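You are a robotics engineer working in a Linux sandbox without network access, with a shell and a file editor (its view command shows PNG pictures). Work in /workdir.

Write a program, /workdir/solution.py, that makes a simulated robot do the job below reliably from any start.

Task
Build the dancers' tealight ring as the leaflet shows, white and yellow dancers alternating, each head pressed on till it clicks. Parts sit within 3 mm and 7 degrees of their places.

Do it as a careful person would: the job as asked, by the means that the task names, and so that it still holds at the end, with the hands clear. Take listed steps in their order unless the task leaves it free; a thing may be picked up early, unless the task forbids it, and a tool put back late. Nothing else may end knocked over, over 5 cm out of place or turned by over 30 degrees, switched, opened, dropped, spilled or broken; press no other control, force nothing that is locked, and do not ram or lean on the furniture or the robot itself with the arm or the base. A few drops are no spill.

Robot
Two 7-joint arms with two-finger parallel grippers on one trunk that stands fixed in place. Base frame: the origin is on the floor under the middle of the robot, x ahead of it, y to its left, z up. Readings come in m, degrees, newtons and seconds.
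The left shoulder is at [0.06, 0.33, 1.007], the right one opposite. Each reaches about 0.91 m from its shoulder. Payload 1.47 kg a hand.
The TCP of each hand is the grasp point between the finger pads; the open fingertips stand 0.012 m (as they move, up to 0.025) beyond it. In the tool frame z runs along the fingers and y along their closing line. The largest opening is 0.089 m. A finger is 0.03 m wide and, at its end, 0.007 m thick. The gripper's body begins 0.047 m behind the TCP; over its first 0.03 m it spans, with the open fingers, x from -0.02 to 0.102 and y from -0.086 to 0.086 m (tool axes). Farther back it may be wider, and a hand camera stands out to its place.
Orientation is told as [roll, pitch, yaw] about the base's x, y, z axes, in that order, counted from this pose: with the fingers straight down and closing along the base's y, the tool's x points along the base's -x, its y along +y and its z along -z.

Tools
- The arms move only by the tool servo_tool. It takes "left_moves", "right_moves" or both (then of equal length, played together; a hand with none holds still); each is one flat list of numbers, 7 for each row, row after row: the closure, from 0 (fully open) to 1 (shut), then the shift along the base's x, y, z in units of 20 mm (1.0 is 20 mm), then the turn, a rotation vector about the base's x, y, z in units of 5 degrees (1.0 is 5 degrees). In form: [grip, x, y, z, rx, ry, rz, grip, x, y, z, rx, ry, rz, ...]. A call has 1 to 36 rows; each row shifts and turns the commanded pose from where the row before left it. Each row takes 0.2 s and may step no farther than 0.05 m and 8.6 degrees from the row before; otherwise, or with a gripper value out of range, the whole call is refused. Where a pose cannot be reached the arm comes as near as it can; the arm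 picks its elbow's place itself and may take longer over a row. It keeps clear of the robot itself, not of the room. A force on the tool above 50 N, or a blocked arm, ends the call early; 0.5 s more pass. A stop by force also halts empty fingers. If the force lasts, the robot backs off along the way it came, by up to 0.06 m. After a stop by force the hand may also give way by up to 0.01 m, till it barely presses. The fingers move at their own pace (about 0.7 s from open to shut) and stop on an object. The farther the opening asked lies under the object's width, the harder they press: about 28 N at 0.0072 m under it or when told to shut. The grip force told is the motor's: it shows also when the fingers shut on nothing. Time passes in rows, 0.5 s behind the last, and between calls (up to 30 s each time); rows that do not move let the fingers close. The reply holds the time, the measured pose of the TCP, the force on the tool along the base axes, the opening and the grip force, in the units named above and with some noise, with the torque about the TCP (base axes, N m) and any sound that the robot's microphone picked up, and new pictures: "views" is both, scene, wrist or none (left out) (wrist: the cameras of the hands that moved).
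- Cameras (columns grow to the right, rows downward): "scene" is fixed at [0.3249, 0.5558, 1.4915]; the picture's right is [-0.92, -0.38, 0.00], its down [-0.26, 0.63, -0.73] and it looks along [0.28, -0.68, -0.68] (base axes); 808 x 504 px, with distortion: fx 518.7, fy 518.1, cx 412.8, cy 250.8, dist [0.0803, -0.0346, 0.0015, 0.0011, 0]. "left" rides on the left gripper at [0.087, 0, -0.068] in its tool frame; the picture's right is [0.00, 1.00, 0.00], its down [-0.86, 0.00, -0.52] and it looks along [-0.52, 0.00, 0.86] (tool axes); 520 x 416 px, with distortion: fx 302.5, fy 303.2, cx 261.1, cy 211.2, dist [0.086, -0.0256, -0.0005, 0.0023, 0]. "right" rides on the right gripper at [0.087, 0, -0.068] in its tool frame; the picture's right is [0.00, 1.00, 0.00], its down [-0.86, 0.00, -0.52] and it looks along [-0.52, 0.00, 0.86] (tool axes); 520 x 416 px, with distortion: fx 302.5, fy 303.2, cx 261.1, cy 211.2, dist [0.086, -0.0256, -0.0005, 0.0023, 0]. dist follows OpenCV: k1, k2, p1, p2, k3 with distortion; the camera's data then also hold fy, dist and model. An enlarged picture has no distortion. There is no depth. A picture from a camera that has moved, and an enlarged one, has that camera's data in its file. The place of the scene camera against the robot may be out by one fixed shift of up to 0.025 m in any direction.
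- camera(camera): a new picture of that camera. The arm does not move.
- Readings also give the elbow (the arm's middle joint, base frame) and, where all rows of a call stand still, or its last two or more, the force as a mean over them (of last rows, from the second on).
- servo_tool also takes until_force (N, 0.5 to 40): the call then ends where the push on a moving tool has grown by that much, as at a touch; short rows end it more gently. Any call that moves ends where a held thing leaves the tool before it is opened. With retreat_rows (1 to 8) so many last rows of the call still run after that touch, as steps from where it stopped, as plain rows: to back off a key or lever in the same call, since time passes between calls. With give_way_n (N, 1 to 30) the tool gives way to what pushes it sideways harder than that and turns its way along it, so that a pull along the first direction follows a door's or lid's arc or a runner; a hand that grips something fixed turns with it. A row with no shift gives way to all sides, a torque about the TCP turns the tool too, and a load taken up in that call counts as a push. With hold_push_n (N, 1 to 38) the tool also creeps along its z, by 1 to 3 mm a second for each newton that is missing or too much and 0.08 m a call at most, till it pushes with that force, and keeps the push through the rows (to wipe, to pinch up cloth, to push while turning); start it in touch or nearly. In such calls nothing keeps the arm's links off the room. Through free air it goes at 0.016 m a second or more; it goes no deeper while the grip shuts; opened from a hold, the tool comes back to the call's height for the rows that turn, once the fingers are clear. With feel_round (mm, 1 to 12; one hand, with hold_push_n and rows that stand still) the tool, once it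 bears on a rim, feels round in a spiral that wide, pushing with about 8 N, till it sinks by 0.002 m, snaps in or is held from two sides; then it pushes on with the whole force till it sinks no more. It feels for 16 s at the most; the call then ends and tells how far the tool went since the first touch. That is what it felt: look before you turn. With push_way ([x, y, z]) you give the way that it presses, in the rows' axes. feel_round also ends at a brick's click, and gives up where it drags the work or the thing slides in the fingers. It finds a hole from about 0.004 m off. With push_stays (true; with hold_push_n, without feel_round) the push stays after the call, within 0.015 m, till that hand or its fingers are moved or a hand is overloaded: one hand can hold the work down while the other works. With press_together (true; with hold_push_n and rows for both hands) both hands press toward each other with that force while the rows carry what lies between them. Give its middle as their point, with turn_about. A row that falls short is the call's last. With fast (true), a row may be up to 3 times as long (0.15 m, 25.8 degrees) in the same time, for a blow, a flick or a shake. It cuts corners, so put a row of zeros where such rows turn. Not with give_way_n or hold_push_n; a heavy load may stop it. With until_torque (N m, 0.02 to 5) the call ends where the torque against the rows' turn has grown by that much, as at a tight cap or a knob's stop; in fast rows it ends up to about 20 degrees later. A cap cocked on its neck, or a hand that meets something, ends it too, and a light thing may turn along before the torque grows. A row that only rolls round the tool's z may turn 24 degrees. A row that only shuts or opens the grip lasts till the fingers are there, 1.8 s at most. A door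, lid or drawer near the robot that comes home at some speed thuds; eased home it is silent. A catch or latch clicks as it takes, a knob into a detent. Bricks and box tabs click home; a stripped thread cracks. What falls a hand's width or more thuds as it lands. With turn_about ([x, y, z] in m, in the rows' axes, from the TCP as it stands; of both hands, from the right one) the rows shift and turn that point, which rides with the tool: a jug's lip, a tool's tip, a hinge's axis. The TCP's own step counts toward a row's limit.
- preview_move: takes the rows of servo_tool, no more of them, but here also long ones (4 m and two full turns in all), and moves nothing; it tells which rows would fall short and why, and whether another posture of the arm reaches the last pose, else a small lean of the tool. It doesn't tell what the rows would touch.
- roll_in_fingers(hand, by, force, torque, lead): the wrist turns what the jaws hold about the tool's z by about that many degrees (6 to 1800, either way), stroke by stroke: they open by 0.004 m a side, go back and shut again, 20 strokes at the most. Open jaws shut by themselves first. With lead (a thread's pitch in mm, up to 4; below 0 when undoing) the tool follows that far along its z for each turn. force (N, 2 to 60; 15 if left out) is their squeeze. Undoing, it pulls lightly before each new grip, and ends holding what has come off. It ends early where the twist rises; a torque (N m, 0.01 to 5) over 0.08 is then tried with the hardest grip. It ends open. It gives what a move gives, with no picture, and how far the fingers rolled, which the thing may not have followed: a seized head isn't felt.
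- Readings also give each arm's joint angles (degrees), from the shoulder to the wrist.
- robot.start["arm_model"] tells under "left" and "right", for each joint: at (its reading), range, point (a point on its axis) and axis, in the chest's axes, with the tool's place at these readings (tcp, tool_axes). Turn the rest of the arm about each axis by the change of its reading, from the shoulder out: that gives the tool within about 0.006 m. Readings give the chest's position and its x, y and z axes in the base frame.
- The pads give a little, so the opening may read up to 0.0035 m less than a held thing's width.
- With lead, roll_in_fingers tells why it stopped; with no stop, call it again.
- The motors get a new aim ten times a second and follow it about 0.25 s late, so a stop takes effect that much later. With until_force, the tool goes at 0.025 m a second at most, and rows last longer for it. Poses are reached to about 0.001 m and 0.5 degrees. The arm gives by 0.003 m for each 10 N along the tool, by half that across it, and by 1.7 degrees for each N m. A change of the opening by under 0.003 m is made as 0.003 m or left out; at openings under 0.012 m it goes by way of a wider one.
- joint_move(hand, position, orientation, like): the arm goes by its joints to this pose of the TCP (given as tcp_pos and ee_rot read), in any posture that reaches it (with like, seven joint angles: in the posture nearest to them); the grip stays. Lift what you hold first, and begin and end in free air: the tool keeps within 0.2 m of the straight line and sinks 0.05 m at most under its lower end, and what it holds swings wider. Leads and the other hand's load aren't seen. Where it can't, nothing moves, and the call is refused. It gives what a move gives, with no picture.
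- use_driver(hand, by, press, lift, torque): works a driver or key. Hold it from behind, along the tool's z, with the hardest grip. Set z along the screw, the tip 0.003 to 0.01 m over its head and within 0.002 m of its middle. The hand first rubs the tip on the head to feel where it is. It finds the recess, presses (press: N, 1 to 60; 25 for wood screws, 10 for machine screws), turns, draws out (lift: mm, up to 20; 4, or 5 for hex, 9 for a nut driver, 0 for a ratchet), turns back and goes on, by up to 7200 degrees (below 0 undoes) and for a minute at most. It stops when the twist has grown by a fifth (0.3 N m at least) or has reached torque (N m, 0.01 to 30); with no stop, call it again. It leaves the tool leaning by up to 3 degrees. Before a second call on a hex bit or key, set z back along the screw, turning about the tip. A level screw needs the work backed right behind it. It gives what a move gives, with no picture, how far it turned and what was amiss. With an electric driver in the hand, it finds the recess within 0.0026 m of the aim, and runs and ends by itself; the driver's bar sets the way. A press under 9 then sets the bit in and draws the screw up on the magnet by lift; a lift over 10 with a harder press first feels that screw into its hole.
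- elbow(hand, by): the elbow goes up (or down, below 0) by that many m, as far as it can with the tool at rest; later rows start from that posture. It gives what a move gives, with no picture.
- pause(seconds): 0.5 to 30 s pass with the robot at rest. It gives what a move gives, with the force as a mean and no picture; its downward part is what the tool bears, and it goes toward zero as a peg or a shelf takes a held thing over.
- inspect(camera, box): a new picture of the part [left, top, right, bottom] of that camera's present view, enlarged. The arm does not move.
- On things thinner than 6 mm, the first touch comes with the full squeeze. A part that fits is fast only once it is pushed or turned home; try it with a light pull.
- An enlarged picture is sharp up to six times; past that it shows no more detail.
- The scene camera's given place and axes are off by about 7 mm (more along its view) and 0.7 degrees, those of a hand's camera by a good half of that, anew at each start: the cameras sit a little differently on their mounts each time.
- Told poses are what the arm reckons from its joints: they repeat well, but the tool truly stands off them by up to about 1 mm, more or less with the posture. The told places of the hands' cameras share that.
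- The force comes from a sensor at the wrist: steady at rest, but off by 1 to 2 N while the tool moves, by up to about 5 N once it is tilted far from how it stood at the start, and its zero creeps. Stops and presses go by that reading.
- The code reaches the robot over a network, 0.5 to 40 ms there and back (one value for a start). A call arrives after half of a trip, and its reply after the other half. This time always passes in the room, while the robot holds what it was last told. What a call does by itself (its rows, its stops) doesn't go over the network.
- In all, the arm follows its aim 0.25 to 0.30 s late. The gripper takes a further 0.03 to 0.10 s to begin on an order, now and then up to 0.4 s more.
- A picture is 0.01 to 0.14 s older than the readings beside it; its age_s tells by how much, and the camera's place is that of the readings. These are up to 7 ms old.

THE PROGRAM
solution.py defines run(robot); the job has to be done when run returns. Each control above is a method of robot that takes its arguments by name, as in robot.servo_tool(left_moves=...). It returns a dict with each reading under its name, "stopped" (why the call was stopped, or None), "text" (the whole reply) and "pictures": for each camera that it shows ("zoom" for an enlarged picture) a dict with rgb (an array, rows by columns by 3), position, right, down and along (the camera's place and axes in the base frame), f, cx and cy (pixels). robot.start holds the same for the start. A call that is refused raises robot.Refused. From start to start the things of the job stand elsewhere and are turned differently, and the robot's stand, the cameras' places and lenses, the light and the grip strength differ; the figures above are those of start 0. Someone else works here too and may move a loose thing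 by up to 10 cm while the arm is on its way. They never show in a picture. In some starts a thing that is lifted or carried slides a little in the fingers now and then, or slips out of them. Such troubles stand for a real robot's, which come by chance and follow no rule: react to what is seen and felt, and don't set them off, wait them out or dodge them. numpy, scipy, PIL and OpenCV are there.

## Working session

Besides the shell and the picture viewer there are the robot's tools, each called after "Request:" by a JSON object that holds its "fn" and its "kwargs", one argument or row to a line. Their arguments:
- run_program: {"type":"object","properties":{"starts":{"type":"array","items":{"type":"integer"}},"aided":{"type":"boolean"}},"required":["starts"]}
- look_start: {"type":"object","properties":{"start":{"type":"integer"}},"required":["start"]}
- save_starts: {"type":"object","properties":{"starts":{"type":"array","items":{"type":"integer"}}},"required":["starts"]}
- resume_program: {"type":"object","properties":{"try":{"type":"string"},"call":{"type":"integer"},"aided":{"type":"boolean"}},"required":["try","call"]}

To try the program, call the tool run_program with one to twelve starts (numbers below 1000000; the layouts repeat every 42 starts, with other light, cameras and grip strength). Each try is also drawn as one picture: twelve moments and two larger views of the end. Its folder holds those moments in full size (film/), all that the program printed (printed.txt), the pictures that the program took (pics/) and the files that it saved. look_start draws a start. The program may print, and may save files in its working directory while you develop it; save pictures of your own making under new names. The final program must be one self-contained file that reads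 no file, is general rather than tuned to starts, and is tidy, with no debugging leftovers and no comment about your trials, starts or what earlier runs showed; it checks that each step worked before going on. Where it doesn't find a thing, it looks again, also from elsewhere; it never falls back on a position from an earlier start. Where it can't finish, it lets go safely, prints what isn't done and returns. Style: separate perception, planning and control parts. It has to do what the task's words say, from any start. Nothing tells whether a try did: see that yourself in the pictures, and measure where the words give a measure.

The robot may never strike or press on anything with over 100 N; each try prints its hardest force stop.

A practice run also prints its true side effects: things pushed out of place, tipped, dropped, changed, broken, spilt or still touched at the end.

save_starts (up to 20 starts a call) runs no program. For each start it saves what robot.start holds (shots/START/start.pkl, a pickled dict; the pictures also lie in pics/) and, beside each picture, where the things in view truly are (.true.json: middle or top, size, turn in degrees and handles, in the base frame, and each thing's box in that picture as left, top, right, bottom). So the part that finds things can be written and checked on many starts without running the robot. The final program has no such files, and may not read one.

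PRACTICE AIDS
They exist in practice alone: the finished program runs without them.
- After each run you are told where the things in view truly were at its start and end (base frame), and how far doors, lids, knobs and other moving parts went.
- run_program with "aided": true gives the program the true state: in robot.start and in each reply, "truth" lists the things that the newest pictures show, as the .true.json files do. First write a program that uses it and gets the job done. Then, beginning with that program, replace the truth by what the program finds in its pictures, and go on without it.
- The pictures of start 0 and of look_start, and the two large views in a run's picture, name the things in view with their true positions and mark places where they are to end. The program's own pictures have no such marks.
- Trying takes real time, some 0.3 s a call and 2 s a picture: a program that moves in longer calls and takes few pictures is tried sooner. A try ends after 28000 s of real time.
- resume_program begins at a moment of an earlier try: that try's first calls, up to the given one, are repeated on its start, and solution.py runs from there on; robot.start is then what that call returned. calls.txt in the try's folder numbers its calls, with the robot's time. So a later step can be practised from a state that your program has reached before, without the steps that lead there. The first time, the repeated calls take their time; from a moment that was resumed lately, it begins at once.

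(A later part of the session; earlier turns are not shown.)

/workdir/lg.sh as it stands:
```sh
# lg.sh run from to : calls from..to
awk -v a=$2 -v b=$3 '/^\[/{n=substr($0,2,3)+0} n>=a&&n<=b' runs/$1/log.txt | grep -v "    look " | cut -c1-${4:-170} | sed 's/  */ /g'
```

View /workdir/runs/027_start101/film.png

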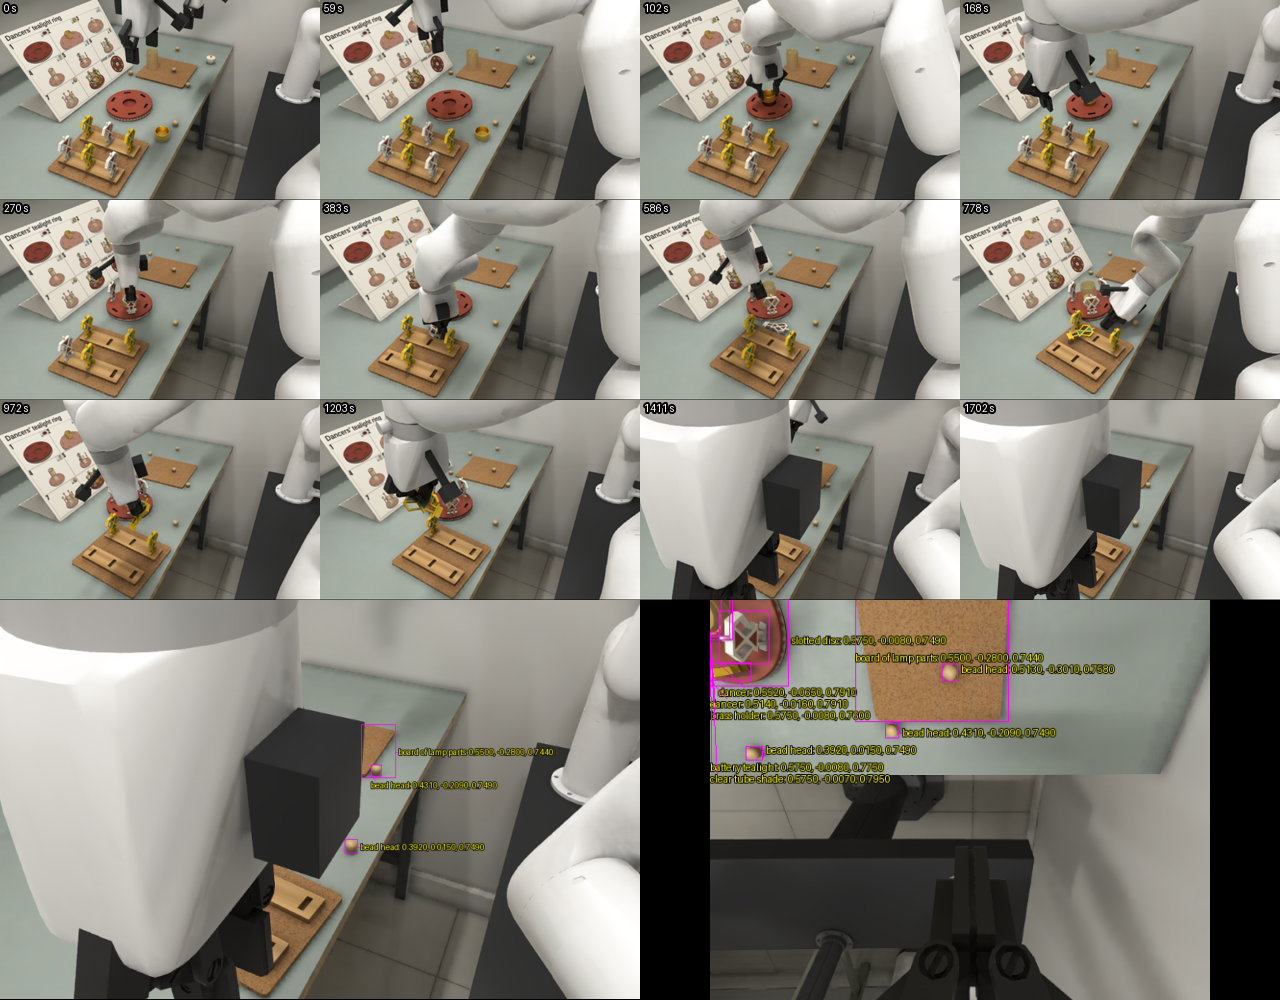

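```bash
cd /workdir && ls runs/027_start101 && cat src/f_plan.py
```

```text
calls.txt
film
film.png
log.txt
pics
printed.txt
rec.pkl
solution.py


# ======================================================================================
# Planning: postures, free space, viewpoints, grips and places to put things.
# ======================================================================================

Stand = collections.namedtuple("Stand", "pose angles")
Grip = collections.namedtuple("Grip", "tool width cost")
Approach = collections.namedtuple("Approach", "part tool hover cost")
Transfer = collections.namedtuple("Transfer", "arm grip opening pick put cost")


class Kinematics:
    """One arm's joints. Postures keep the elbow up, where it stays away from the wall."""

    FREE = [0, 1, 3, 4, 5, 6]
    SPARE_REACH, SPARE_ANGLE = 8 * MM, 8
    HOUSING = 0.058

    def __init__(self, start, hand):
        model = start["arm_model"][hand]
        chest = Pose(start["chest position"], np.array(start["chest axes"]).T)
        self.rest, self.limits = np.array(model["at"]), np.array(model["range"])
        self.points = chest.to_world(model["point"])
        self.axes = unit(np.array(model["axis"]) @ chest.rot.T)
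        self.tool = chest @ Pose(model["tcp"], np.array(model["tool_axes"]).T)
        self.shoulder, elbow, wrist = self.points[[1, 3, 5]]
        self.span = np.linalg.norm(elbow - self.shoulder) + np.linalg.norm(wrist - elbow)
        offset = self.tool.to_local(wrist)
        self.wrist_back, self.wrist_aside = -offset[2], np.hypot(*offset[:2])

    def chain(self, angles):
        """The tool's pose and each joint's point and axis."""
        rot, pos = np.eye(3), np.zeros(3)
        points, axes = np.empty((2, 7, 3))
        for k, change in enumerate(np.radians(angles - self.rest)):
            points[k], axes[k] = rot @ self.points[k] + pos, rot @ self.axes[k]
            rot = rot @ spin(self.axes[k] * change)
            pos = points[k] - rot @ self.points[k]
        return Pose(pos, rot) @ self.tool, points, axes

    def links(self, angles):
        """The middles of balls that cover the arm; the elbow's housing stands out sideways."""
        _, points, axes = self.chain(angles)
        housing, points = points[3] - self.HOUSING * axes[3], points[[1, 3, 5, 6]]
        return np.vstack([housing, points[1:], dotted(points[:-1], points[1:], 0.06)[0]])

    def reach_left(self, pose):
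        shoulder = pose.to_local(self.shoulder)
        return self.span - np.hypot(np.hypot(*shoulder[:2]) - self.wrist_aside,
                                    shoulder[2] + self.wrist_back)

    def solve(self, pose):
        """The joint angles for a pose, or None."""
        if self.reach_left(pose) < self.SPARE_REACH:
            return None
        sense = np.sign(self.axes[0, 2])
        outward = bearing(pose.pos - self.wrist_back * pose.axis - self.shoulder)
        roll = wrap(outward - bearing(swing_onto(pose.axis, -UP) @ pose.rot[:, 0]))
        lean = np.degrees(np.arctan2(pose.axis @ heading(outward), -pose.axis[2]))
        angles = np.array([sense * outward, 10, 0, 100, 0, 70 - lean, sense * roll])
        for _ in range(30):
            tool, points, axes = self.chain(angles)
            miss = np.append(pose.pos - tool.pos, 0.3 * np.radians(turn_between(tool.rot, pose.rot)))
            if np.abs(miss).max() < 1e-4:
                angles[6] = wrap(angles[6])
                inside = np.abs(angles - self.limits.mean(axis=1)) < np.ptp(self.limits, axis=1) / 2 \
                    - self.SPARE_ANGLE
                return angles if inside.all() and abs(angles[4]) < 100 else None
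            slopes = np.vstack([np.cross(axes, tool.pos - points).T, 0.3 * axes.T])[:, self.FREE]
            step = np.linalg.solve(slopes.T @ slopes + 1e-5 * np.eye(6), slopes.T @ miss)
            angles[self.FREE] += np.degrees(step * min(1, 0.4 / np.abs(step).max()))
        return None


class Space:
    """A map of how high things stand, widened by several margins."""

    MARGINS = np.array([2, 4, 8, 12, 18]) * MM
    AMPLE = 2
    LINK_SIDE, LINK_BELOW = 0.085, 0.065

    def __init__(self, table, things, least_height=0.0):
        heights = np.maximum(table.ground, np.float32(least_height))
        for thing in things:
            cloud = thing.cloud
            np.maximum.at(heights, map_cells(cloud), cloud[:, 2].astype(np.float32))

        def widened(margin):
            return cv2.dilate(heights, np.ones((2 * round(margin / CELL) + 1,) * 2, np.uint8))

        self.heights = np.array([widened(margin) for margin in self.MARGINS])
        self.for_links = widened(self.LINK_SIDE)

    def room(self, tool, opening):
        """How well a hand clears everything: from AMPLE down to 0, or -1 if it touches."""
        points, bulky = hand_points(round(opening, 3))
        points = tool.to_world(points)
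        rows, columns = map_cells(points)
        for level in range(self.AMPLE, -1, -1):
            if (points[:, 2] > self.heights[level + 2 * bulky, rows, columns] + 1.2 * MM).all():
                return level
        return -1

    def clears(self, points):
        return bool((points[:, 2] > self.heights[self.AMPLE][map_cells(points)]).all())

    def clears_links(self, links):
        return bool((links[:, 2] - self.LINK_BELOW > self.for_links[map_cells(links)]).all())


class Airway:
    """Where an arm may swing about freely: above all loose things, off leaflet, wall and robot."""

    SIGHT = turn(Y_AXIS, 9) @ CAMERA.axis

    def __init__(self, arm, space, other_links, opening, load=None):
        self.kinematics, self.space, self.other_links = arm.kinematics, space, other_links
        self.now, self.home, self.opening = arm.angles, arm.home.angles, opening
        self.load = np.empty((0, 3)) if load is None else load.cloud[::7]

    def allows(self, tool, angles, level=Space.AMPLE):
        links = self.kinematics.links(angles)
        gaps = np.linalg.norm(np.vstack([links, tool.pos])[:, None] - self.other_links, axis=2)
        return (self.space.room(tool, self.opening) >= level and self.space.clears_links(links)
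                and self.space.clears(tool.to_world(self.load)) and gaps.min() > 0.19)

    def stand(self, tool):
        """The tool's pose with its posture, if the arm may be there."""
        angles = self.kinematics.solve(tool)
        return Stand(tool, angles) if angles is not None and self.allows(tool, angles) else None

    def is_open(self, start, end):
        count = int(np.abs(end - start)[:6].max() / 2.5 + abs(end - start)[6] / 12) + 3
        return all(self.allows(self.kinematics.chain(angles)[0], angles, level=1)
                   for angles in np.linspace(start, end, count)[1:-1])

    def route(self, goal):
        """Stands that lead to the goal; the arm draws up toward its rest as far as need be."""
        folding = np.array([0, 1, 1, 1, 1, 1, 0])
        for share in (0, 0.12, 0.3, 0.6, 1):
            first, last = (angles + share * folding * (self.home - angles)
                           for angles in (self.now, goal.angles))
            for stops in ([(first + last) / 2], [first, last]) if share else ([],):
                way = [self.now, *stops, goal.angles]
                if all(self.is_open(a, b) for a, b in zip(way, way[1:])):
                    return [Stand(self.kinematics.chain(stop)[0], stop) for stop in stops] + [goal]
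        raise Trouble("there is no free way for the arm")

    def lift(self, tool):
        """How far the hand must rise for itself and its load to be well above all loose things."""
        points = np.vstack([hand_points(round(self.opening, 3))[0], self.load])
        return CLUTTER + 14 * MM - tool.to_world(points)[:, 2].min()

    def hover(self, tool):
        """A stand above a working pose, drawn in a little if the arm is too short."""
        above = tool.shifted(UP * max(self.lift(tool), 0.01))
        inward = unit(at_height(self.kinematics.shoulder - tool.pos, 0))
        stands = (self.stand(above.shifted(inward * pull * MM)) for pull in (0, 10, 20, 30))
        return next((stand for stand in stands if stand), None)

    def aimed(self, point, rots, distance):
        """The first stand, of the hand turned in these ways, that has a point in clear view."""
        stands = (self.stand(Pose(point - rot @ (CAMERA.pos + self.SIGHT * distance), rot))
                  for rot in rots)
        return next((stand for stand in stands if stand), None)

    def viewpoint(self, point, way, distance):
        """A stand from which the camera sees a point from the given direction."""
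        rot = swing_onto(FINGERS_DOWN @ self.SIGHT, -way) @ FINGERS_DOWN
        rots = sorted((turn(way, roll) @ rot for roll in range(0, 360, 20)), key=lambda rot: rot[2, 2])
        return self.aimed(point, [rot for rot in rots if rot[2, 2] < -0.45], distance)

    def effort(self, stand, after=None):
        change = stand.angles - (after.angles if after else self.now)
        return float(np.abs(change * (1, 1, 1, 1, 1, 0.7, 0.3)).max())


def level_tool(side, pitch):
    """The hand pointing down with its camera to one side, then pitched to raise the camera."""
    return turn(UP, side - 180) @ turn(Y_AXIS, pitch) @ FINGERS_DOWN


def edge_grips():
    """Ways to hold a dancer by its edges; if it lies, with the fingers' foremost corners."""
    elbow, elbow_height = Dancer.ELBOWS
    result = []
    for pitch in (0, 15, -15):
        rot = level_tool(90, pitch)
        on_pads = UP * (fingertips(2 * elbow) - 1.5 * MM)
        result.append(Grip(Pose(UP * (elbow_height - 6 * MM) - rot @ on_pads, rot), 2 * elbow, 30))
    for (rank, (half, height)), short, pitch, sense in itertools.product(
            enumerate((Dancer.ELBOWS, Dancer.FOOT)), (1.6, 3.2), (30, 40, 50, 60, 75, 90, 110, 130), (1, -1)):
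        rot = level_tool(90, sense * pitch)
        points, bulky = hand_points(round(2 * half, 3))
        points, toward = points[~bulky] @ rot.T, np.sign(rot[1, 2])
        depths = toward * points[:, 1]
        corner = points[depths > depths.max() - 4 * MM, 2].mean()
        pos = UP * (height - corner) + Y_AXIS * toward * (Dancer.THICKNESS / 2 - short * MM - depths.max())
        result.append(Grip(Pose(pos, rot), 2 * half, 15 + 30 * rank + 10 * short + 0.3 * abs(pitch - 60)))
    return result


def end_grips(shape):
    """Ways to hold a lying round part by its ends, or a head aslant, which serve only to move it."""
    width, result = shape.height + MM, []
    sides = (45, 90, 135, 225, 270, 315) if shape is HEAD else (90, 270)
    for side, (pitch, aside) in itertools.product(sides, ((0, 0), (30, 4), (45, 6))):
        rot = turn(Y_AXIS, 90) @ level_tool(side, pitch)
        on_pads = np.array([-aside * MM, 0, fingertips(width) + shape.width / 2 - 13.5 * MM])
        result.append(Grip(Pose(shape.middle - rot @ on_pads, rot), width, 60 + side % 90 + aside))
    return result


@functools.lru_cache(maxsize=None)
def grips(shape):
    """Ways to hold a part across its axis or by its faces, the surest first.

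    Each names a point on the axis, how far behind the fingertips it lies on the pads and its
    cost, then how far off their middle, and the hand's pitch. The disc is held between rim and recess.
    """
    if shape is DISC:
        width = 61 * MM
        return [Grip(Pose((0, 49 * MM, 10.5 * MM + fingertips(width)), FINGERS_DOWN), width, 0)]
    width = Dancer.THICKNESS if isinstance(shape, Dancer) else shape.width
    spots, asides, pitches = {
        HEAD: ([(9.5, 6.5, 0), (9.5, 4, 10), (7, 4, 20), (12, 4, 30)], (0, 5, 8), (0, 15, 30, 45, 55, 60, 65)),
        HOLDER: ([(18, 6, 0), (12, 6, 10)], (0, 6), (0, 15, 30, 45, 55, 65, 90)),
        TEALIGHT: ([(20, 5, 0), (14, 6, 10)], (0, 6), (0, 15, 30, 45, 55, 65, 90)),
        TUBE: ([(60, 14, 0), (45, 14, 10), (55, 6, 40)], (0,), (0, 15, 30, 45, 55, 65, 90)),
    }.get(shape, ([(66, 9, 0), (71, 5, 40)], (0,), (0, 12, 24, 45, 60, 80, 100, 120)))
    asides, pitches = ({sign * size for size in sizes for sign in (1, -1)} for sizes in (asides, pitches))
    result = edge_grips() if isinstance(shape, Dancer) else []
    for (height, depth, cost), aside, pitch in itertools.product(spots, asides, pitches):
        rot = level_tool(180, pitch)
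        on_pads = np.array([aside * MM, 0, fingertips(width) - depth * MM])
        result.append(Grip(Pose(UP * height * MM - rot @ on_pads, rot), width,
                           cost + 2 * abs(aside) + 0.1 * abs(pitch)))
    if isinstance(shape, Round):
        result += [grip._replace(tool=grip.tool.turned(turn(X_AXIS, 180), shape.middle)) for grip in result]
        result += end_grips(shape) if shape.tip is None else []
    return sorted(result, key=lambda grip: grip.cost)


def touches():
    """Ways to bear on a point with the shut fingertips."""
    result = []
    for pitch in (0, 15, -15, 30, -30, 45):
        rot = level_tool(180, pitch)
        points = hand_points(0.0)[0] @ rot.T
        lowest = points[points[:, 2] < points[:, 2].min() + 0.1 * MM].mean(axis=0)
        result.append(Grip(Pose(-lowest, rot), 0.0, 0))
    return result


def depth_in_hand(shape, grip, back):
    """How far the hand must draw back, in a direction of the part's frame, to be clear of it."""
    hand = grip.tool.to_world(hand_points(round(grip.width, 3))[0])
    return (shape.cloud @ back).max() - (hand @ back).min() + 2 * MM


def alike_poses(shape, pose):
    """The poses in which a part looks and fits the same."""
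    if isinstance(shape, Dancer):
        return [pose, pose @ Pose(rot=turn(UP, 180))]
    level = np.cross(pose.axis, UP)
    start = bearing(level @ pose.rot) + 90 if np.linalg.norm(level) > 0.05 else 0
    return [pose @ Pose(rot=turn(UP, start + yaw)) for yaw in range(0, 360, 15)]


def is_handy(tool):
    """Whether a hand points down, by 22 degrees at least, with neither finger far above the other."""
    return tool.rot[2, 2] < -0.375 and abs(tool.rot[2, 1]) < 0.72


def best_approach(airway, space, parts, grip, gap):
    """The easiest way to have the hand, with this grip, at one of the part's rated poses."""
    kinematics, rated = airway.kinematics, []
    for part, extra in parts:
        tool = part @ grip.tool
        if not is_handy(tool) or kinematics.reach_left(tool) < kinematics.SPARE_REACH:
            continue
        tilt, reach = angle_between(tool.axis, -UP), kinematics.reach_left(tool)
        room, cant = space.room(tool, grip.width + 2 * gap), abs(tool.rot[2, 1])
        for distance in (0.012, 0.025, 0.04) if cant > 0.1 and room >= 0 else ():
            room = min(room, space.room(tool.shifted(way_out(tool) * distance), grip.width + 2 * gap))
        if room >= 0 and space.room(tool, grip.width) >= 0:
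            roll = abs(wrap(bearing(tool.pos - kinematics.shoulder) - bearing(tool.rot[:, 0])))
            cost = (extra + 0.6 * tilt + 15 * (Space.AMPLE - room) + max(0, 0.03 - reach) / MM
                    + 0.03 * roll + 0.5 * max(0, roll - 140) + 40 * cant + 200 * max(0, cant - 0.4))
            cost += 20 * max(0, -tool.pos[1] * np.sign(kinematics.shoulder[1]))
< truncated lines 300-369 >
...(thing.middle + way * np.arange(0.02, distance, 4 * MM)[:, None]):
                stands[side] = airway.viewpoint(thing.middle, way, distance)
        return {side: stand for side, stand in stands.items() if stand}

    def two_lookouts(self, thing, distances=(0.23, 0.30)):
        """An arm and two stands that show a thing from sides about square to each other."""
        sides = np.arange(0, 360, 30)
        if isinstance(thing.shape, Dancer) and thing.lean < 45:
            sides = bearing(thing.pose.rot[:, 0]) + np.arange(45, 360, 90)
        best, (near, far) = None, distances
        for distance, slant, clear in ((near, 38, True), (far, 38, True), (far, 20, True), (far, 20, False)):
            for arm in self.arms_for(thing.middle) if clear or not best else ():
                airway = self.present_airway(arm)
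                stands = self.lookouts(arm, thing, sides, distance, slant, clear)
                for a, b in itertools.permutations(stands, 2):
                    skew = abs(abs(wrap(a - b)) - 90)
                    effort = airway.effort(stands[a]) + airway.effort(stands[b], after=stands[a])
                    cost = 10 * skew + effort + 300 * (38 - slant) / 18 + 4 * self.whim()
                    if best is None or cost < best[0]:
                        best = cost, arm, [stands[a], stands[b]]
                if best and best[0] < 300:
                    return best[1:]
        if best is None:
            raise Trouble(f"the {thing.shape.name} cannot be seen from near")
        return best[1:]

    def end_lookouts(self, head):
        """An arm and a stand for each end of a lying head that can be seen squarely."""
        result = []
        for outward in (head.pose.axis, -head.pose.axis):
            sides = bearing(outward) + np.array([0, 20, -20])
            choices = ((arm, stand) for slant in (55, 42) for arm in self.arms_for(head.middle)
                       for stand in self.lookouts(arm, head, sides, 0.23, slant).values())
            result += itertools.islice(choices, 1)
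        return result

    def onto_seat(self, seat):
        """Rated poses at a seat; the tealight is let go a little before it is home.

        A dancer must be held by its faces, as it swings between the fingers when held by its edges.
        """
        poses = alike_poses(seat.shape, self.scene.at_seat(seat).pose)
        lifts = (6, 9, 12) if seat.shape is TEALIGHT else (0,)
        targets = [(pose.shifted(UP * lift * MM), 4 * lift + self.whim())
                   for pose in poses for lift in lifts]
        return lambda grip: [] if seat in SLOTS and grip.width > 2 * Dancer.THICKNESS else targets

    def onto_table(self, shape, rots, spots):
        """Rated poses on free spots, raised as far as the fingers need to clear the table."""
        def targets(grip):
            result = []
            for rot in rots:
                if not is_handy(Pose(rot=rot) @ grip.tool):
                    continue
                pose = shape.resting(rot)
                lowest = (pose @ grip.tool).to_world(hand_points(round(grip.width, 3))[0])[:, 2].min()
                lift = max(0, 1.5 * MM - lowest)
                if lift < 8 * MM:
                    result += [(pose.shifted(spot + UP * lift), 8 * lift / MM + 3 * rank + self.whim())
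                               for rank, spot in enumerate(spots)]
            return result
        return targets

    def onto_free_spots(self, part, kept_clear, seat=None):
        """Sets of targets on the table, the most useful first.

        These are upright ones from which a seat can be served, any upright ones, and lying
        ones from which the part can be stood up.
        """
        shape, space, spots = part.shape, self.space(part), self.free_spots(part, kept_clear)
        rots = [turn(UP, yaw) for yaw in range(0, 360, 30)]
        if seat:
            yield self.onto_table(shape, rots, [spot for spot in spots if self.transfer(
                Thing(shape, Pose(spot)), self.onto_seat(seat), space)])
        upright = self.onto_table(shape, rots, spots)
        yield upright
        ways = sorted(range(-150, 181, 30), key=lambda way: abs(way) + self.whim())
        for way, spot, lying in itertools.product(ways, spots, shape.lying()):
            rot = turn(UP, way + 180) @ lying
            if self.transfer(Thing(shape, shape.resting(rot).shifted(spot)), upright, space):
                yield self.onto_table(shape, [rot, rot @ turn(UP, 180)], [spot])

    def taking(self, arm, shape, grip, starts, space, gap):
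        if grip.width + 2 * gap > WIDEST:
            return None
        airway = self.airway(arm, grip.width + 2 * gap, Thing(shape, grip.tool.inverse()))
        return best_approach(airway, space, starts, grip, gap)

    def placing(self, arm, shape, grip, targets, space):
        return self.taking(arm, shape, grip, targets(grip), space, self.RELEASE)

    def transfer(self, part, targets, space=None):
        """The easiest way for either arm to carry a part to one of the targets, or None."""
        space, best = space or self.space(part), None
        starts = [(pose, self.whim()) for pose in alike_poses(part.shape, part.pose)]
        fitting = [grip for grip in grips(part.shape)
                   if all(any(is_handy(pose @ grip.tool) for pose, _ in poses)
                          for poses in (starts, targets(grip)))]
        for gap in self.GAPS:
            for grip, arm in itertools.product(fitting, self.arms_for(part.middle)):
                bound = best.cost - grip.cost if best else np.inf
                if bound <= 0:
                    break
                pick = self.taking(arm, part.shape, grip, starts, space, gap)
                put = pick and pick.cost < bound and self.placing(arm, part.shape, grip, targets, space)
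                if put and pick.cost + put.cost < bound:
                    best = Transfer(arm, grip, grip.width + 2 * gap, pick, put,
                                    grip.cost + pick.cost + put.cost)
            if best:
                return best
        return None

    def can_take(self, part, space):
        starts = [(pose, 0) for pose in alike_poses(part.shape, part.pose)]
        return any(self.taking(arm, part.shape, grip, starts, space, self.GAPS[-1])
                   for grip in grips(part.shape) for arm in self.arms)

    def hindrances(self, part):
        """The movable things round a part, each with its seat if it has one.

        First come those whose going would free the part, loose before seated, then the nearest.
        Nothing is to be taken out of the ring in vain.
        """
        scene, rated = self.scene, []
        seats = [seat for seat in scene.filled if (seat in SLOTS or seat.shape is TUBE)
                 and all(other.base is not seat for other in scene.filled)]
        cleared = self.space(part, *seats, *scene.loose)
        if not (self.can_take(part, cleared) or self.dragging(part, cleared)):
            seats = []
        for other, seat in [*((other, None) for other in scene.loose if other is not part),
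                            *((scene.at_seat(seat), seat) for seat in seats)]:
            gap = apart(other.middle, part.middle)
            if gap < 0.13:
                frees = self.can_take(part, self.space(part, seat or other))
                rated.append((gap + 0.05 * bool(seat) - frees, len(rated), other, seat))
        return [entry[2:] for entry in sorted(rated)]

    def slides(self, part, space):
        """Where a fallen dancer would lie flat after a straight slide; near and open places first."""
        shape, normal, cloud, rated = part.shape, part.pose.rot[:, 1], part.cloud[::4], []
        flat = shape.resting(swing_onto(normal, np.copysign(UP, normal[2])) @ part.pose.rot)

        def snags(shift):
            return np.mean(space.heights[0][map_cells(cloud + shift)] > cloud[:, 2] + 3 * MM)

        for way in range(0, 360, 10):
            for shift in heading(way) * np.arange(0.01, 0.2, 0.01)[:, None]:
                pose = flat.shifted(at_height(part.middle + shift, 0))
                cells = map_cells(pose.to_world(shape.cloud[::4]))
                if snags(shift) > snags(0) + 0.06 or not self.scene.table.inland[cells].min() > 0.02:
                    break
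                under = space.heights[:, cells[0], cells[1]]
                floor = under[0].max()
                if np.mean(under[0] > floor - MM) > 0.7 and floor < cloud[:, 2].min() + 3 * MM:
                    cost = np.linalg.norm(shift) + 0.015 * np.sum(under.max(axis=1) > floor + MM)
                    rated.append(Thing(shape, pose.shifted(UP * floor), -cost - MM * self.whim()))
        return distinct(rated, 30, 0.02)

    def dragging(self, part, space):
        """A way to draw a fallen dancer, under the shut fingertips, to where a hand can take it."""
        if not isinstance(part.shape, Dancer) or part.lean < 45:
            return None
        cloud, poses = part.cloud, []
        for rank, height in enumerate((38 * MM, 66 * MM, 10 * MM)):
            spot = part.pose.to_world(UP * height)
            top = cloud[np.linalg.norm((cloud - spot)[:, :2], axis=1) < 14 * MM, 2].max()
            poses += [(Pose(at_height(spot, top), turn(UP, yaw)), 20 * rank + self.whim())
                      for yaw in range(0, 360, 15)]
        for end in self.slides(part, space):
            shift = end.middle - part.middle
            way = np.linspace(0, shift, int(np.linalg.norm(shift) / 0.015) + 2)
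            for grip in touches() if self.can_take(end, space) else ():
                clear = [(pose, cost) for pose, cost in poses
                         if all(space.room(pose.shifted(step) @ grip.tool, 0.0) >= 0 for step in way)]
                for arm in self.arms_for(part.middle):
                    airway = self.airway(arm, 0.03)
                    start = best_approach(airway, space, clear, grip, 0)
                    if start and best_approach(airway, space, [(start.part.shifted(shift), 0)], grip, 0):
                        return arm, start, end
        return None

    def aside(self, part, kept_clear, seat=None):
        """A way to carry a part to a free spot, or None."""
        space = self.space(part)
        if not self.can_take(part, space):
            return None
        transfers = (self.transfer(part, targets, space)
                     for targets in self.onto_free_spots(part, kept_clear, seat))
        return next((transfer for transfer in transfers if transfer), None)

    def shifting(self, place):
        """A way to carry the disc to a place without turning it."""
        disc, (grip,), gap = self.scene.disc, grips(DISC), 8.5 * MM
        space, choices = self.space(disc), []
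        for arm, pose, flip in itertools.product(self.arms, alike_poses(DISC, disc.pose), (0, 180)):
            held = grip._replace(tool=grip.tool @ Pose(rot=turn(UP, flip)))
            airway = self.airway(arm, grip.width + 2 * gap)
            pick = best_approach(airway, space, [(pose, 0)], held, gap)
            put = pick and best_approach(airway, space, [(Pose(place, pose.rot), 0)], held, gap)
            if put:
                choices.append(Transfer(arm, held, grip.width + 2 * gap, pick, put, pick.cost + put.cost))
        if not choices:
            raise Trouble("no hand can move the disc")
        return min(choices, key=lambda transfer: transfer.cost)

    def pressing(self, seat):
        """An arm and its approach for bearing straight down on a head with the shut fingertips."""
        head, space, choices = self.scene.at_seat(seat), self.space(), []
        grip = Grip(Pose(UP * (HEAD.height + 4 * MM + fingertips(0)), FINGERS_DOWN), 0, 0)
        for arm in self.arms:
            poses = [(pose, 0.1 * np.linalg.norm(turn_between(arm.pose.rot, pose.rot @ FINGERS_DOWN))
                      + 30 * apart(arm.pose.pos, pose.pos) + self.whim())
                     for pose in alike_poses(HEAD, head.pose)]
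            approach = best_approach(self.airway(arm, 0.03), space, poses, grip, 0)
            if approach:
                choices.append((approach.cost, len(choices), arm, approach))
        if not choices:
            raise Trouble("no hand reaches a head to press it on")
        return min(choices)[2:]

    def free_spots(self, part, kept_clear):
        """Level places with room for a part: the best few for either arm and for both."""
        table, radius = self.scene.table, max(part.shape.width, part.shape.height) / 2

        def distances(point):
            return np.linalg.norm((MAP - point)[..., :2], axis=-1)

        window = np.ones((2 * int((radius + 14 * MM) / CELL) + 1,) * 2, np.uint8)
        level = cv2.morphologyEx(table.ground, cv2.MORPH_GRADIENT, window) < MM
        inland, gap = table.inland, depths(self.space(part).heights[0] < MAT + 2 * MM) - radius
        good = level & (table.ground < MAT + MM) & (inland > 0.06) & (gap > 0.02)
        for point in kept_clear:
            good &= distances(point) > elbow_room(part.shape) + 0.03
        cost = 0.2 * distances(part.middle) + 3 * np.maximum(0, 0.07 - gap) + np.maximum(0, 0.12 - inland)
        strains = [2 * np.maximum(0, abs(distances(arm.kinematics.shoulder) - 0.5) - 0.08)
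                   for arm in self.arms]
        spots = []
        for strain in (*strains, sum(strains)):
            spots += distinct([Thing(part.shape, Pose(point + UP * z), -price) for point, z, price
                               in zip(*(field[good][::7] for field in (MAP, table.ground, cost + strain)))],
                              2, 0.06)
        return [spot.pose.pos for spot in distinct(spots, 6, 0.03)]

    def disc_place(self):
        """Where the disc should stand so that the hands reach all its slots."""
        table, disc = self.scene.table, self.scene.disc

        slots = np.array([disc.pose.rot @ slot.pose.pos for slot in SLOTS])

        def spare(points, arm):
            far = np.linalg.norm((points[..., None, :] + slots - arm.shoulder)[..., :2], axis=-1).max(axis=-1)
            return arm.span + arm.wrist_aside - far

        def strain(points):
            left, right = (spare(points, arm.kinematics) for arm in self.arms)
            return 10 * np.maximum(0, 0.04 - left) + 2 * np.maximum(0, 0.02 - right)

        if strain(disc.middle) < 0.1:
            return disc.pose.pos
        points = MAP[depths(table.top & (table.ground < TABLE + MM)) > DISC.width / 2 + 10 * MM][::7]
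        points = np.vstack([points + UP * TABLE, disc.pose.pos])
        moved = np.linalg.norm(points - disc.pose.pos, axis=1)
        cost = strain(points) + 0.3 * moved + 0.05 * (moved > MM)
        for part in self.scene.loose:
            gap = np.linalg.norm((points - part.middle)[:, :2], axis=1) - elbow_room(part.shape)
            cost += (gap < 0) * (10 if isinstance(part.shape, Dancer) else 0.04)
        return points[cost.argmin()]
```

```bash
cd /workdir && bash lg.sh 027_start101 546 790 200 | grep -v "\. joint\|\. servo\|seen_at_seat\|holds\|^ head" | head -90; cat restock.py | head -40
```

```text
[546 973.7] studied yellow dancer [0.4015 0.1611 0.7913] lean 0.1 yaw 82.7 sc 0.58 | err [-0.5 -0.9 0.3] tilt 0 yaw -97.0 (1.8s)
[546 973.7] transfer left grip [ 0. 0. 82.] pitch 0 open 0.028 [[0.402 0.161 0.83 ] tilt 0 cam -97 c8] [[0.597 0.05 0.83 ] tilt 0 cam -22 c22] (0.1s)
[549 983.9] confirmed yellow dancer [0.4014 0.1617 0.7913] lean 0.0 yaw 83.1 sc 0.00 | err [-0.6 -0.3 0.3] tilt 0 yaw -97.0 (0.0s)
[551 985.3] confirmed TROUBLE the yellow dancer is not where it was
[551 985.3] !!!! TROUBLE the yellow dancer is not where it was @ fill/pick/confirmed
[551 985.3] ==== STEP filled 6 real 1216
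[567 1003.9] find_disc disc [ 0.5748 -0.0079 0.749 ] lean 0.0 yaw 8.3 sc 0.63 | err [0.8 0.1 0. ] tilt 0 yaw -82.0 ; leaflet [ 0.7173 -0.0511 0.8699] lean 0.0 yaw -4.0 sc 0.87 (0.5s)
[567 1003.9] two_lookouts right (0.0s)
[571 1010.8] follow_disc disc [ 0.5749 -0.0071 0.749 ] lean 0.0 yaw 8.3 sc 0.73 | err [0.9 0.9 0. ] tilt 0 yaw -82.0 (0.2s)
[578 1027.0] list_loose 
 yellow dancer [0.4024 0.1613 0.7911] lean 0.8 yaw 83.1 sc 0.55
 yellow dancer [0.5408 0.1439 0.792 ] lean 0.4 yaw 84.7 sc 0.45
[578 1027.0] sought_fallen [] (0.0s)
[578 1027.0] sought_fallen ['yellow dancer [0.541 0.1439 0.7917] lean 0.2 yaw 84.7 sc 0.49'] (17.1s)
[578 1027.0] ==== STEP filled 6 real 1275
[578 1027.0] two_lookouts left (0.0s)
[582 1052.0] studied yellow dancer [0.4015 0.1613 0.7914] lean 0.1 yaw -97.6 sc 0.58 | err [-0.5 -0.7 0.4] tilt 0 yaw -97.0 (1.8s)
[582 1052.0] transfer right grip [ 0. 0. 82.] pitch 0 open 0.028 [[0.402 0.161 0.83 ] tilt 0 cam 82 c61] [[0.597 0.05 0.83 ] tilt 0 cam 158 c14] (0.2s)
[586 1061.2] confirmed yellow dancer [0.402 0.1627 0.7913] lean 0.1 yaw -96.9 sc 0.00 | err [0. 0.7 0.3] tilt 0 yaw -97.0 (0.0s)
[588 1063.4] confirmed yellow dancer [0.4019 0.1629 0.7914] lean 0.1 yaw -97.0 sc 0.00 | err [-0.1 0.9 0.4] tilt 0 yaw -97.0 (0.0s)
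[594 1070.9] in_hand yellow dancer [0.402 0.163 0.9051] lean 0.6 yaw -96.6 sc 0.59 | err [0. 1. 0.1] tilt 0 yaw -97.0 change [ 0.7 0.3 -0. ] (0.1s)
[596 1073.6] in_hand yellow dancer [0.5981 0.0507 0.9006] lean 0.1 yaw -21.8 sc 0.57 | err [0.1 0.7 0.6] tilt 0 yaw -22.0 change [-0.7 0.6 4. ] (0.1s)
[596 1073.6] follow_disc disc [ 0.5747 -0.0069 0.749 ] lean 0.0 yaw 8.3 sc 0.71 | err [0.7 1.1 0. ] tilt 0 yaw -82.0 (0.1s)
[598 1075.4] in_hand yellow dancer [0.5973 0.0493 0.817 ] lean 0.1 yaw -21.8 sc 0.70 | err [0.3 1.3 1. ] tilt 0 yaw -22.0 change [0. 0. 0.1] (0.1s)
[598 1075.4] follow_disc disc [ 0.5748 -0.0067 0.749 ] lean 0.0 yaw 8.4 sc 0.75 | err [0.8 1.3 0. ] tilt 0 yaw -82.0 (0.1s)
[606 1085.5] ==== STEP filled 7 real 1331
[606 1085.5] two_lookouts left (0.0s)
[611 1093.3] studied yellow dancer [0.5404 0.1433 0.7914] lean 0.2 yaw 84.2 sc 0.59 | err [-0.6 -0.7 0.4] tilt 0 yaw -96.0 (1.8s)
[611 1093.3] transfer left grip [ 0. 0. 82.] pitch 0 open 0.028 [[0.541 0.143 0.83 ] tilt 0 cam -96 c2] [[ 0.514 -0.016 0.83 ] tilt 0 cam -82 c2] (0.0s)
[613 1096.9] confirmed yellow dancer [0.5401 0.1439 0.7914] lean 0.2 yaw 84.6 sc 0.00 | err [-0.9 -0.1 0.4] tilt 0 yaw -96.0 (0.0s)
[615 1098.3] confirmed TROUBLE the yellow dancer is not where it was
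[615 1098.3] !!!! TROUBLE the yellow dancer is not where it was @ fill/pick/confirmed
[615 1098.3] ==== STEP filled 7 real 1345
[631 1115.8] find_disc disc [ 0.5747 -0.0081 0.749 ] lean 0.0 yaw 8.0 sc 0.63 | err [-0.3 -0.1 0. ] tilt 0 yaw -82.0 ; leaflet [ 0.7173 -0.0511 0.8699] lean 0.0 yaw -4.0 sc 0.87 (0.5s)
[631 1115.8] two_lookouts right (0.0s)
[635 1122.7] follow_disc disc [ 0.5751 -0.0065 0.749 ] lean 0.0 yaw 8.4 sc 0.73 | err [0.1 1.5 0. ] tilt 0 yaw -82.0 (0.2s)
[642 1140.4] list_loose 
 yellow dancer [0.5407 0.144 0.7918] lean 0.2 yaw 84.6 sc 0.39
[642 1140.4] sought_fallen [] (0.0s)
[642 1140.4] sought_fallen ['yellow dancer [0.5402 0.1441 0.7928] lean 0.0 yaw 84.3 sc 0.41'] (18.1s)
[642 1140.4] ==== STEP filled 7 real 1405
[642 1140.4] two_lookouts left (0.0s)
[646 1165.7] studied yellow dancer [0.5403 0.1436 0.7914] lean 0.0 yaw 84.3 sc 0.60 | err [-0.7 -0.4 0.4] tilt 0 yaw -96.0 (0.7s)
[646 1165.7] transfer left grip [ 0. 0. 82.] pitch 0 open 0.028 [[0.54 0.144 0.83 ] tilt 0 cam -96 c2] [[ 0.515 -0.015 0.83 ] tilt 0 cam -82 c2] (0.0s)
[648 1168.2] confirmed yellow dancer [0.5404 0.1441 0.7914] lean 0.0 yaw 84.4 sc 0.00 | err [-0.6 0.1 0.4] tilt 0 yaw -96.0 (0.0s)
[650 1169.6] confirmed TROUBLE the yellow dancer is not where it was
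[650 1169.6] !!!! TROUBLE the yellow dancer is not where it was @ fill/pick/confirmed
[650 1169.6] ==== STEP filled 7 real 1425
[666 1189.3] find_disc disc [ 0.5747 -0.0082 0.749 ] lean 0.0 yaw 8.0 sc 0.62 | err [-0.3 -0.2 0. ] tilt 0 yaw -82.0 ; leaflet [ 0.7173 -0.0511 0.8699] lean 0.0 yaw -4.0 sc 0.87 (0.5s)
[666 1189.3] two_lookouts right (0.0s)
[670 1196.0] follow_disc disc [ 0.575 -0.0072 0.749 ] lean 0.0 yaw 8.3 sc 0.70 | err [-0. 0.8 0. ] tilt 0 yaw -82.0 (0.2s)
[677 1211.8] list_loose 
 yellow dancer [0.5409 0.1439 0.7916] lean 0.2 yaw 84.9 sc 0.37
[677 1211.8] sought_fallen [] (0.0s)
[677 1211.8] sought_fallen ['yellow dancer [0.541 0.144 0.7914] lean 0.2 yaw 84.5 sc 0.43'] (18.0s)
[677 1211.8] ==== STEP filled 7 real 1484
[677 1211.8] two_lookouts left (0.0s)
[681 1238.8] studied yellow dancer [0.5405 0.1433 0.7915] lean 0.1 yaw 84.3 sc 0.62 | err [-0.5 -0.7 0.5] tilt 0 yaw -96.0 (0.7s)
[681 1238.8] transfer right grip [ 0. 0. 82.] pitch 0 open 0.028 [[0.54 0.143 0.83 ] tilt 0 cam 84 c5] [[ 0.514 -0.016 0.83 ] tilt 0 cam 98 c7] (0.1s)
[685 1244.7] confirmed yellow dancer [0.541 0.1455 0.7914] lean 0.1 yaw 84.8 sc 0.00 | err [0. 1.5 0.4] tilt 0 yaw -96.0 (0.0s)
[687 1246.2] confirmed yellow dancer [0.541 0.1451 0.7915] lean 0.1 yaw 84.6 sc 0.00 | err [-0. 1.1 0.5] tilt 0 yaw -96.0 (0.0s)
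[693 1253.7] in_hand yellow dancer [0.5416 0.1444 0.9049] lean 0.4 yaw -95.7 sc 0.59 | err [ 0.6 0.4 -0.1] tilt 0 yaw -96.0 change [-0.4 0.8 -0.3] (0.1s)
[695 1255.5] in_hand yellow dancer [ 0.5159 -0.0168 0.905 ] lean 0.3 yaw -81.6 sc 0.58 | err [0.9 1.2 0. ] tilt 0 yaw -82.0 change [ 0.2 0.1 -0. ] (0.1s)
[695 1255.5] follow_disc disc [ 0.5751 -0.0063 0.749 ] lean 0.0 yaw 8.3 sc 0.69 | err [0.1 1.7 0. ] tilt 0 yaw -82.0 (0.1s)
[697 1257.3] in_hand yellow dancer [ 0.5144 -0.0149 0.8171] lean 0.4 yaw -81.6 sc 0.67 | err [0.4 1.1 0.1] tilt 0 yaw -82.0 change [0.1 0. 0. ] (0.1s)
[697 1257.3] follow_disc disc [ 0.5751 -0.0065 0.749 ] lean 0.0 yaw 8.5 sc 0.70 | err [0.1 1.5 0. ] tilt 0 yaw -82.0 (0.1s)
[704 1266.7] ==== STEP filled 8 real 1530
[704 1266.7] !!!! TROUBLE no loose yellow dancer is in sight @ fill/choose
[704 1266.7] ==== STEP filled 8 real 1530
[719 1284.9] find_disc disc [ 0.5749 -0.0082 0.749 ] lean 0.0 yaw 8.0 sc 0.58 | err [-0.1 -0.2 0. ] tilt 0 yaw -82.0 ; leaflet [ 0.7173 -0.0511 0.8699] lean 0.0 yaw -4.0 sc 0.87 (0.6s)
[719 1284.9] two_lookouts right (0.0s)
[723 1291.9] follow_disc disc [ 0.5751 -0.0066 0.749 ] lean 0.0 yaw 8.3 sc 0.71 | err [0.1 1.4 0. ] tilt 0 yaw -82.0 (0.2s)
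[730 1310.6] list_loose 
[730 1310.6] sought_fallen [] (0.0s)
[730 1310.6] sought_fallen [] (14.9s)
[730 1310.6] ==== STEP filled 8 real 1585
[730 1310.6] !!!! TROUBLE no loose yellow dancer is in sight @ fill/choose
[730 1310.6] ==== STEP filled 8 real 1585
[745 1347.1] find_disc disc [ 0.5749 -0.0079 0.749 ] lean 0.0 yaw 7.9 sc 0.62 | err [-0.1 0.1 0. ] tilt 0 yaw -82.0 ; leaflet [ 0.7173 -0.0511 0.8699] lean 0.0 yaw -4.0 sc 0.87 (0.6s)
[745 1347.1] two_lookouts right (0.0s)
[749 1354.3] follow_disc disc [ 0.575 -0.0071 0.749 ] lean 0.0 yaw 8.2 sc 0.68 | err [-0. 0.9 0. ] tilt 0 yaw -82.0 (0.2s)
[756 1370.8] list_loose 
[756 1370.8] sought_fallen [] (0.0s)
[756 1370.8] sought_fallen [] (15.7s)
[756 1370.8] ==== STEP filled 8 real 1654
[756 1370.8] !!!! TROUBLE no loose yellow dancer is in sight @ fill/choose
[756 1370.8] ==== STEP filled 8 real 1654
[771 1405.1] find_disc disc [ 0.575 -0.008 0.749] lean 0.0 yaw 7.9 sc 0.59 | err [ 0. -0. 0.] tilt 0 yaw -82.0 ; leaflet [ 0.7173 -0.0511 0.8699] lean 0.0 yaw -4.0 sc 0.87 (0.7s)
[771 1405.1] two_lookouts right (0.0s)
[775 1413.2] follow_disc disc [ 0.5751 -0.0066 0.749 ] lean 0.0 yaw 8.2 sc 0.72 | err [0.1 1.4 0. ] tilt 0 yaw -82.0 (0.2s)
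from dv import *
def last_stock(name,k=-1):
    R=Run(name);S=R.tagged('survey');groups=[S[i:i+6] for i in range(0,len(S)-5,6)];g=groups[k]
    nxt=min([n for n in S if n>g[-1]]+[10**6])
    ring=[n for n in R.tagged('check_ring') if g[-1]<n<nxt][:2];asl=[n for n in R.tagged('take_stock') if g[-1]<n<nxt]
    job=job_at(R,(asl or ring)[-1]);lost=R.looks[g[0]]['state']['lost'];job.lost=lost and _SH[lost]
    return R,job,[R.view(n) for n in g],[R.view(n) for n in ring],[R.view(n) for n in asl],g
import dv;_SH=dv._SHAPES
def alltruth(R,ns):
    out=[]
    for n in ns:
        for t in R.truth(n):
            if not any(np.linalg.norm(np.subtract(t['centre'],o['centre']))<.002 and t['name']==o['name'] for o in out): out.append(t)
    return out
def show(p,T):
    c=p.pose.to_world(UP*(.0225 if p.shape is TEALIGHT else p.shape.height/2));q=min((t for t in T if t['name'] in SH and (SH[t['name']] is p.shape or t['name']=='dancer' and p.shape is YELLOW)),key=lambda t:np.linalg.norm(c-t['centre']))
    return f"{p.shape.name} {np.round(c,3)} lean {p.lean:.0f} ny {p.pose.rot[2,1]:.2f} sc {p.score:.2f} err {np.linalg.norm(c-q['centre'])*1e3:.0f} (tilt {q['tilt']})"
if __name__=='__main__':
  for s in sys.argv[1:]:
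    R,job,V,ring,asl,g=last_stock(s);job.looks=lambda *a:asl;t0=time.time();job.take_stock(V,ring)
    T=alltruth(R,g);print(s,'lost',job.lost and job.lost.name,f'{time.time()-t0:.0f}s')
    for p in job.scene.loose:
        if p.shape is job.lost: print('   ',show(p,T))
```

```bash
cd /workdir && sed -n 296,372p src/f_plan.py; cat dv.py
```

```text
            continue
        hover = airway.hover(tool)
        if hover and np.abs(hover.angles - angles).max() < 45:
            return Approach(part, tool, hover, cost)
    return None


def elbow_room(shape):
    """How far from the disc's middle a loose part must lie for the hand to get at it."""
    return DISC.width / 2 + shape.width / 2 + 16 * MM


def crowds(part, centres, margin=16 * MM):
    """Whether a loose part is too near a disc at any of these places; racked dancers never are."""
    gaps = np.linalg.norm((part.cloud[:, None] - np.array(centres))[..., :2], axis=-1)
    margin *= 3 if isinstance(part.shape, Dancer) else 1
    return bool(gaps.min() < DISC.width / 2 + margin) and not is_racked(part)


class Planner:
    """Chooses arms, viewpoints, grips and places for the scene as it is known."""

    GAPS, RELEASE = (10 * MM, 5 * MM, 3 * MM), 5 * MM

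    def __init__(self, scene, arms):
        self.scene, self.arms = scene, arms
        self.sky = Space(scene.table, [scene.leaflet] if scene.leaflet else [], CLUTTER)
        self.dice, self.restlessness = np.random.default_rng(0), 0

    def whim(self):
        """A chance cost, raised after failures so that other ways get tried."""
        return self.restlessness * self.dice.random()

    def space(self, *but):
        return Space(self.scene.table, self.scene.things(*but))

    def airway(self, arm, opening=WIDEST, load=None):
        other = next(other for other in self.arms if other is not arm)
        resting = np.vstack([other.kinematics.links(other.home.angles),
                             other.home.pose.to_world([np.zeros(3), CAMERA.pos])])
        return Airway(arm, self.sky, resting, opening, load)

    def present_airway(self, arm):
        return self.airway(arm, arm.opening, arm.held and arm.held.part)

    def arms_for(self, point):
        return sorted(self.arms, key=lambda arm: apart(arm.kinematics.shoulder, point))

    def all_round(self, arm, point, distances=(0.22, 0.28, 0.34)):
        """Stands that show a point with the hand turned every way, from near and far."""
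        airway, stands = self.present_airway(arm), []
        outward = bearing(point - arm.kinematics.shoulder)
        for k, roll in enumerate((-150, -90, -30, 30, 90, 150)):
            pitches = ((0, 15, 30, 45, 60), (45, 30, 60, 15, 0))[k % 2]
            choices = (airway.aimed(point, [turn(heading(outward - 90), lean) @ level_tool(outward + roll, pitch)
                                            for pitch in pitches], distance)
                       for lean in (0, 20, 35) for distance in distances[::(1, -1, 1)[k % 3]])
            stands.append(next((stand for stand in choices if stand), None))
        return [stand for stand in stands if stand]

    def lookouts(self, arm, thing, sides, distance, slant, clear=True):
        """The stands, by side, that show a thing; if clear, with nothing in front of its middle."""
        airway, space, stands = self.present_airway(arm), self.space(thing), {}
        for side in sides:
            way = np.sin(np.radians(slant)) * heading(side) + np.cos(np.radians(slant)) * UP
            if not clear or space.clears(thing.middle + way * np.arange(0.02, distance, 4 * MM)[:, None]):
                stands[side] = airway.viewpoint(thing.middle, way, distance)
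        return {side: stand for side, stand in stands.items() if stand}

    def two_lookouts(self, thing, distances=(0.23, 0.30)):
        """An arm and two stands that show a thing from sides about square to each other."""
        sides = np.arange(0, 360, 30)
        if isinstance(thing.shape, Dancer) and thing.lean < 45:
            sides = bearing(thing.pose.rot[:, 0]) + np.arange(45, 360, 90)
        best, (near, far) = None, distances
        for distance, slant, clear in ((near, 38, True), (far, 38, True), (far, 20, True), (far, 20, False)):
            for arm in self.arms_for(thing.middle) if clear or not best else ():
from dev import *
import time
exec(''.join(open(f).read() for f in sorted(glob.glob('/workdir/src/[a-z]_*.py'))))
def view_of(f,eye,opening=WIDEST):
    p=pic(f);told=Pose(p['position'],Rotation.from_matrix(np.array([p['right'],p['down'],p['along']]).T).as_matrix())
    return View(p,eye,told@CAMERA.inverse(),opening)
def overlay(v,things,scale=2,colour=(0,255,0)):
    im=draw(v,[],scale=scale)
    for t in things:
        P=t.pose.to_world(t.shape.edges(t.pose.to_local(v.pose.pos))[0]);P=P[v.pose.to_local(P)[:,2]>.02];draw(v,P,colour,scale,im)
    return im
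SH={'slotted disc':DISC,'dancer':WHITE,'brass holder':HOLDER,'battery tealight':TEALIGHT,'clear tube shade':TUBE,'bead head':HEAD}
def true_thing(t):
    s=SH[t['name']];R=turn(UP,t['yaw']+(30 if s is DISC else 0));c=np.array(t['centre'])
    return Thing(s,Pose(at_height(c,t['foot_top_z'][0] if t['tilt']<45 else c[2]-.0095),R))
_SHAPES = {s.name: s for s in (DISC, LEAFLET, HOLDER, TEALIGHT, TUBE, HEAD, WHITE, YELLOW)}
def up(t): return None if t is None else Thing(_SHAPES[t[0]], Pose(t[1], t[2]), t[3])
class Run:
    def __init__(s,name):
        s.dir='/workdir/runs/'+name;s.d=pickle.load(open(s.dir+'/rec.pkl','rb'));s.looks={l['n']:l for l in s.d['looks']}
        s.files=sorted((f for f in glob.glob(s.dir+'/pics/*.png') if not os.path.basename(f).startswith('000_')),key=lambda f:int(os.path.basename(f).split('_')[0]));s.files=s.files[len(s.files)-len(s.looks):]
    def eye(s,hand,n=None):
        st=s.looks[n or max(s.looks)]['state'];p,r,t,b=st['eyes'][hand=='right'];e=Eye();e.mount=Pose(p,r);e.table_tint=t;return e
    def view(s,n,eye=None):
        l=s.looks[n];f=[s.files[sorted(s.looks).index(n)]]
        return View(pic(f[0]),eye or s.eye(l['hand']),Pose(*l['tool']),l['opening'])
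    def tagged(s,tag,hand=None): return [n for n,l in s.looks.items() if l['tag']==tag and hand in(None,l['hand'])]
    def scene(s,n):
        d=s.looks[n]['state'];sc=Scene.__new__(Scene);sc.table=Table.__new__(Table);vars(sc.table).update(s.d['table']);sc.table.inland=depths(sc.table.top)
        sc.leaflet,sc.disc,sc.loose=up(d['leaflet']),up(d['disc']),[up(t) for t in d['loose']];sc.filled=[SEATS[k] for k in d['filled']];return sc
    def load(s,n):
        l=s.looks[n];h=l['state']['held'][l['hand']=='right'];t=up(h[0]);return Thing(t.shape,Pose(*l['tool'])@t.pose)
    def truth(s,n,name=None): return [t for t in s.looks[n]['truth'] if name in(None,t['name'])]
class FakeRobot:
    def __init__(s,start): s.start=start
def job_at(R,n,state=None):
    """A job in the state of look n, arms at home."""
    st=dict(R.d['start']);job=Job(FakeRobot(st));job.scene=R.scene(n)
    for a in job.arms: a.eye=R.eye(a.hand);a.angles=a.home.angles;a.pose=a.home.pose
    job.planner=Planner(job.scene,job.arms);return job
def ap(a): return f"[{np.round(a.tool.pos, 3)} tilt {angle_between(a.tool.axis, -UP):.0f} cam {bearing(a.tool.rot[:, 0]):.0f} c{a.cost:.0f} lean {angle_between(a.part.axis,UP):.0f} z {a.part.pos[2]:.4f}]"
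def trs(r): return r and f"{r.arm.hand} grip {np.round(r.grip.tool.pos * 1e3)} w{r.grip.width*1e3:.0f} pitch {np.degrees(np.arcsin(r.grip.tool.rot[2, 0])):.0f} open {r.opening:.3f} {ap(r.pick)} {ap(r.put)}"
```

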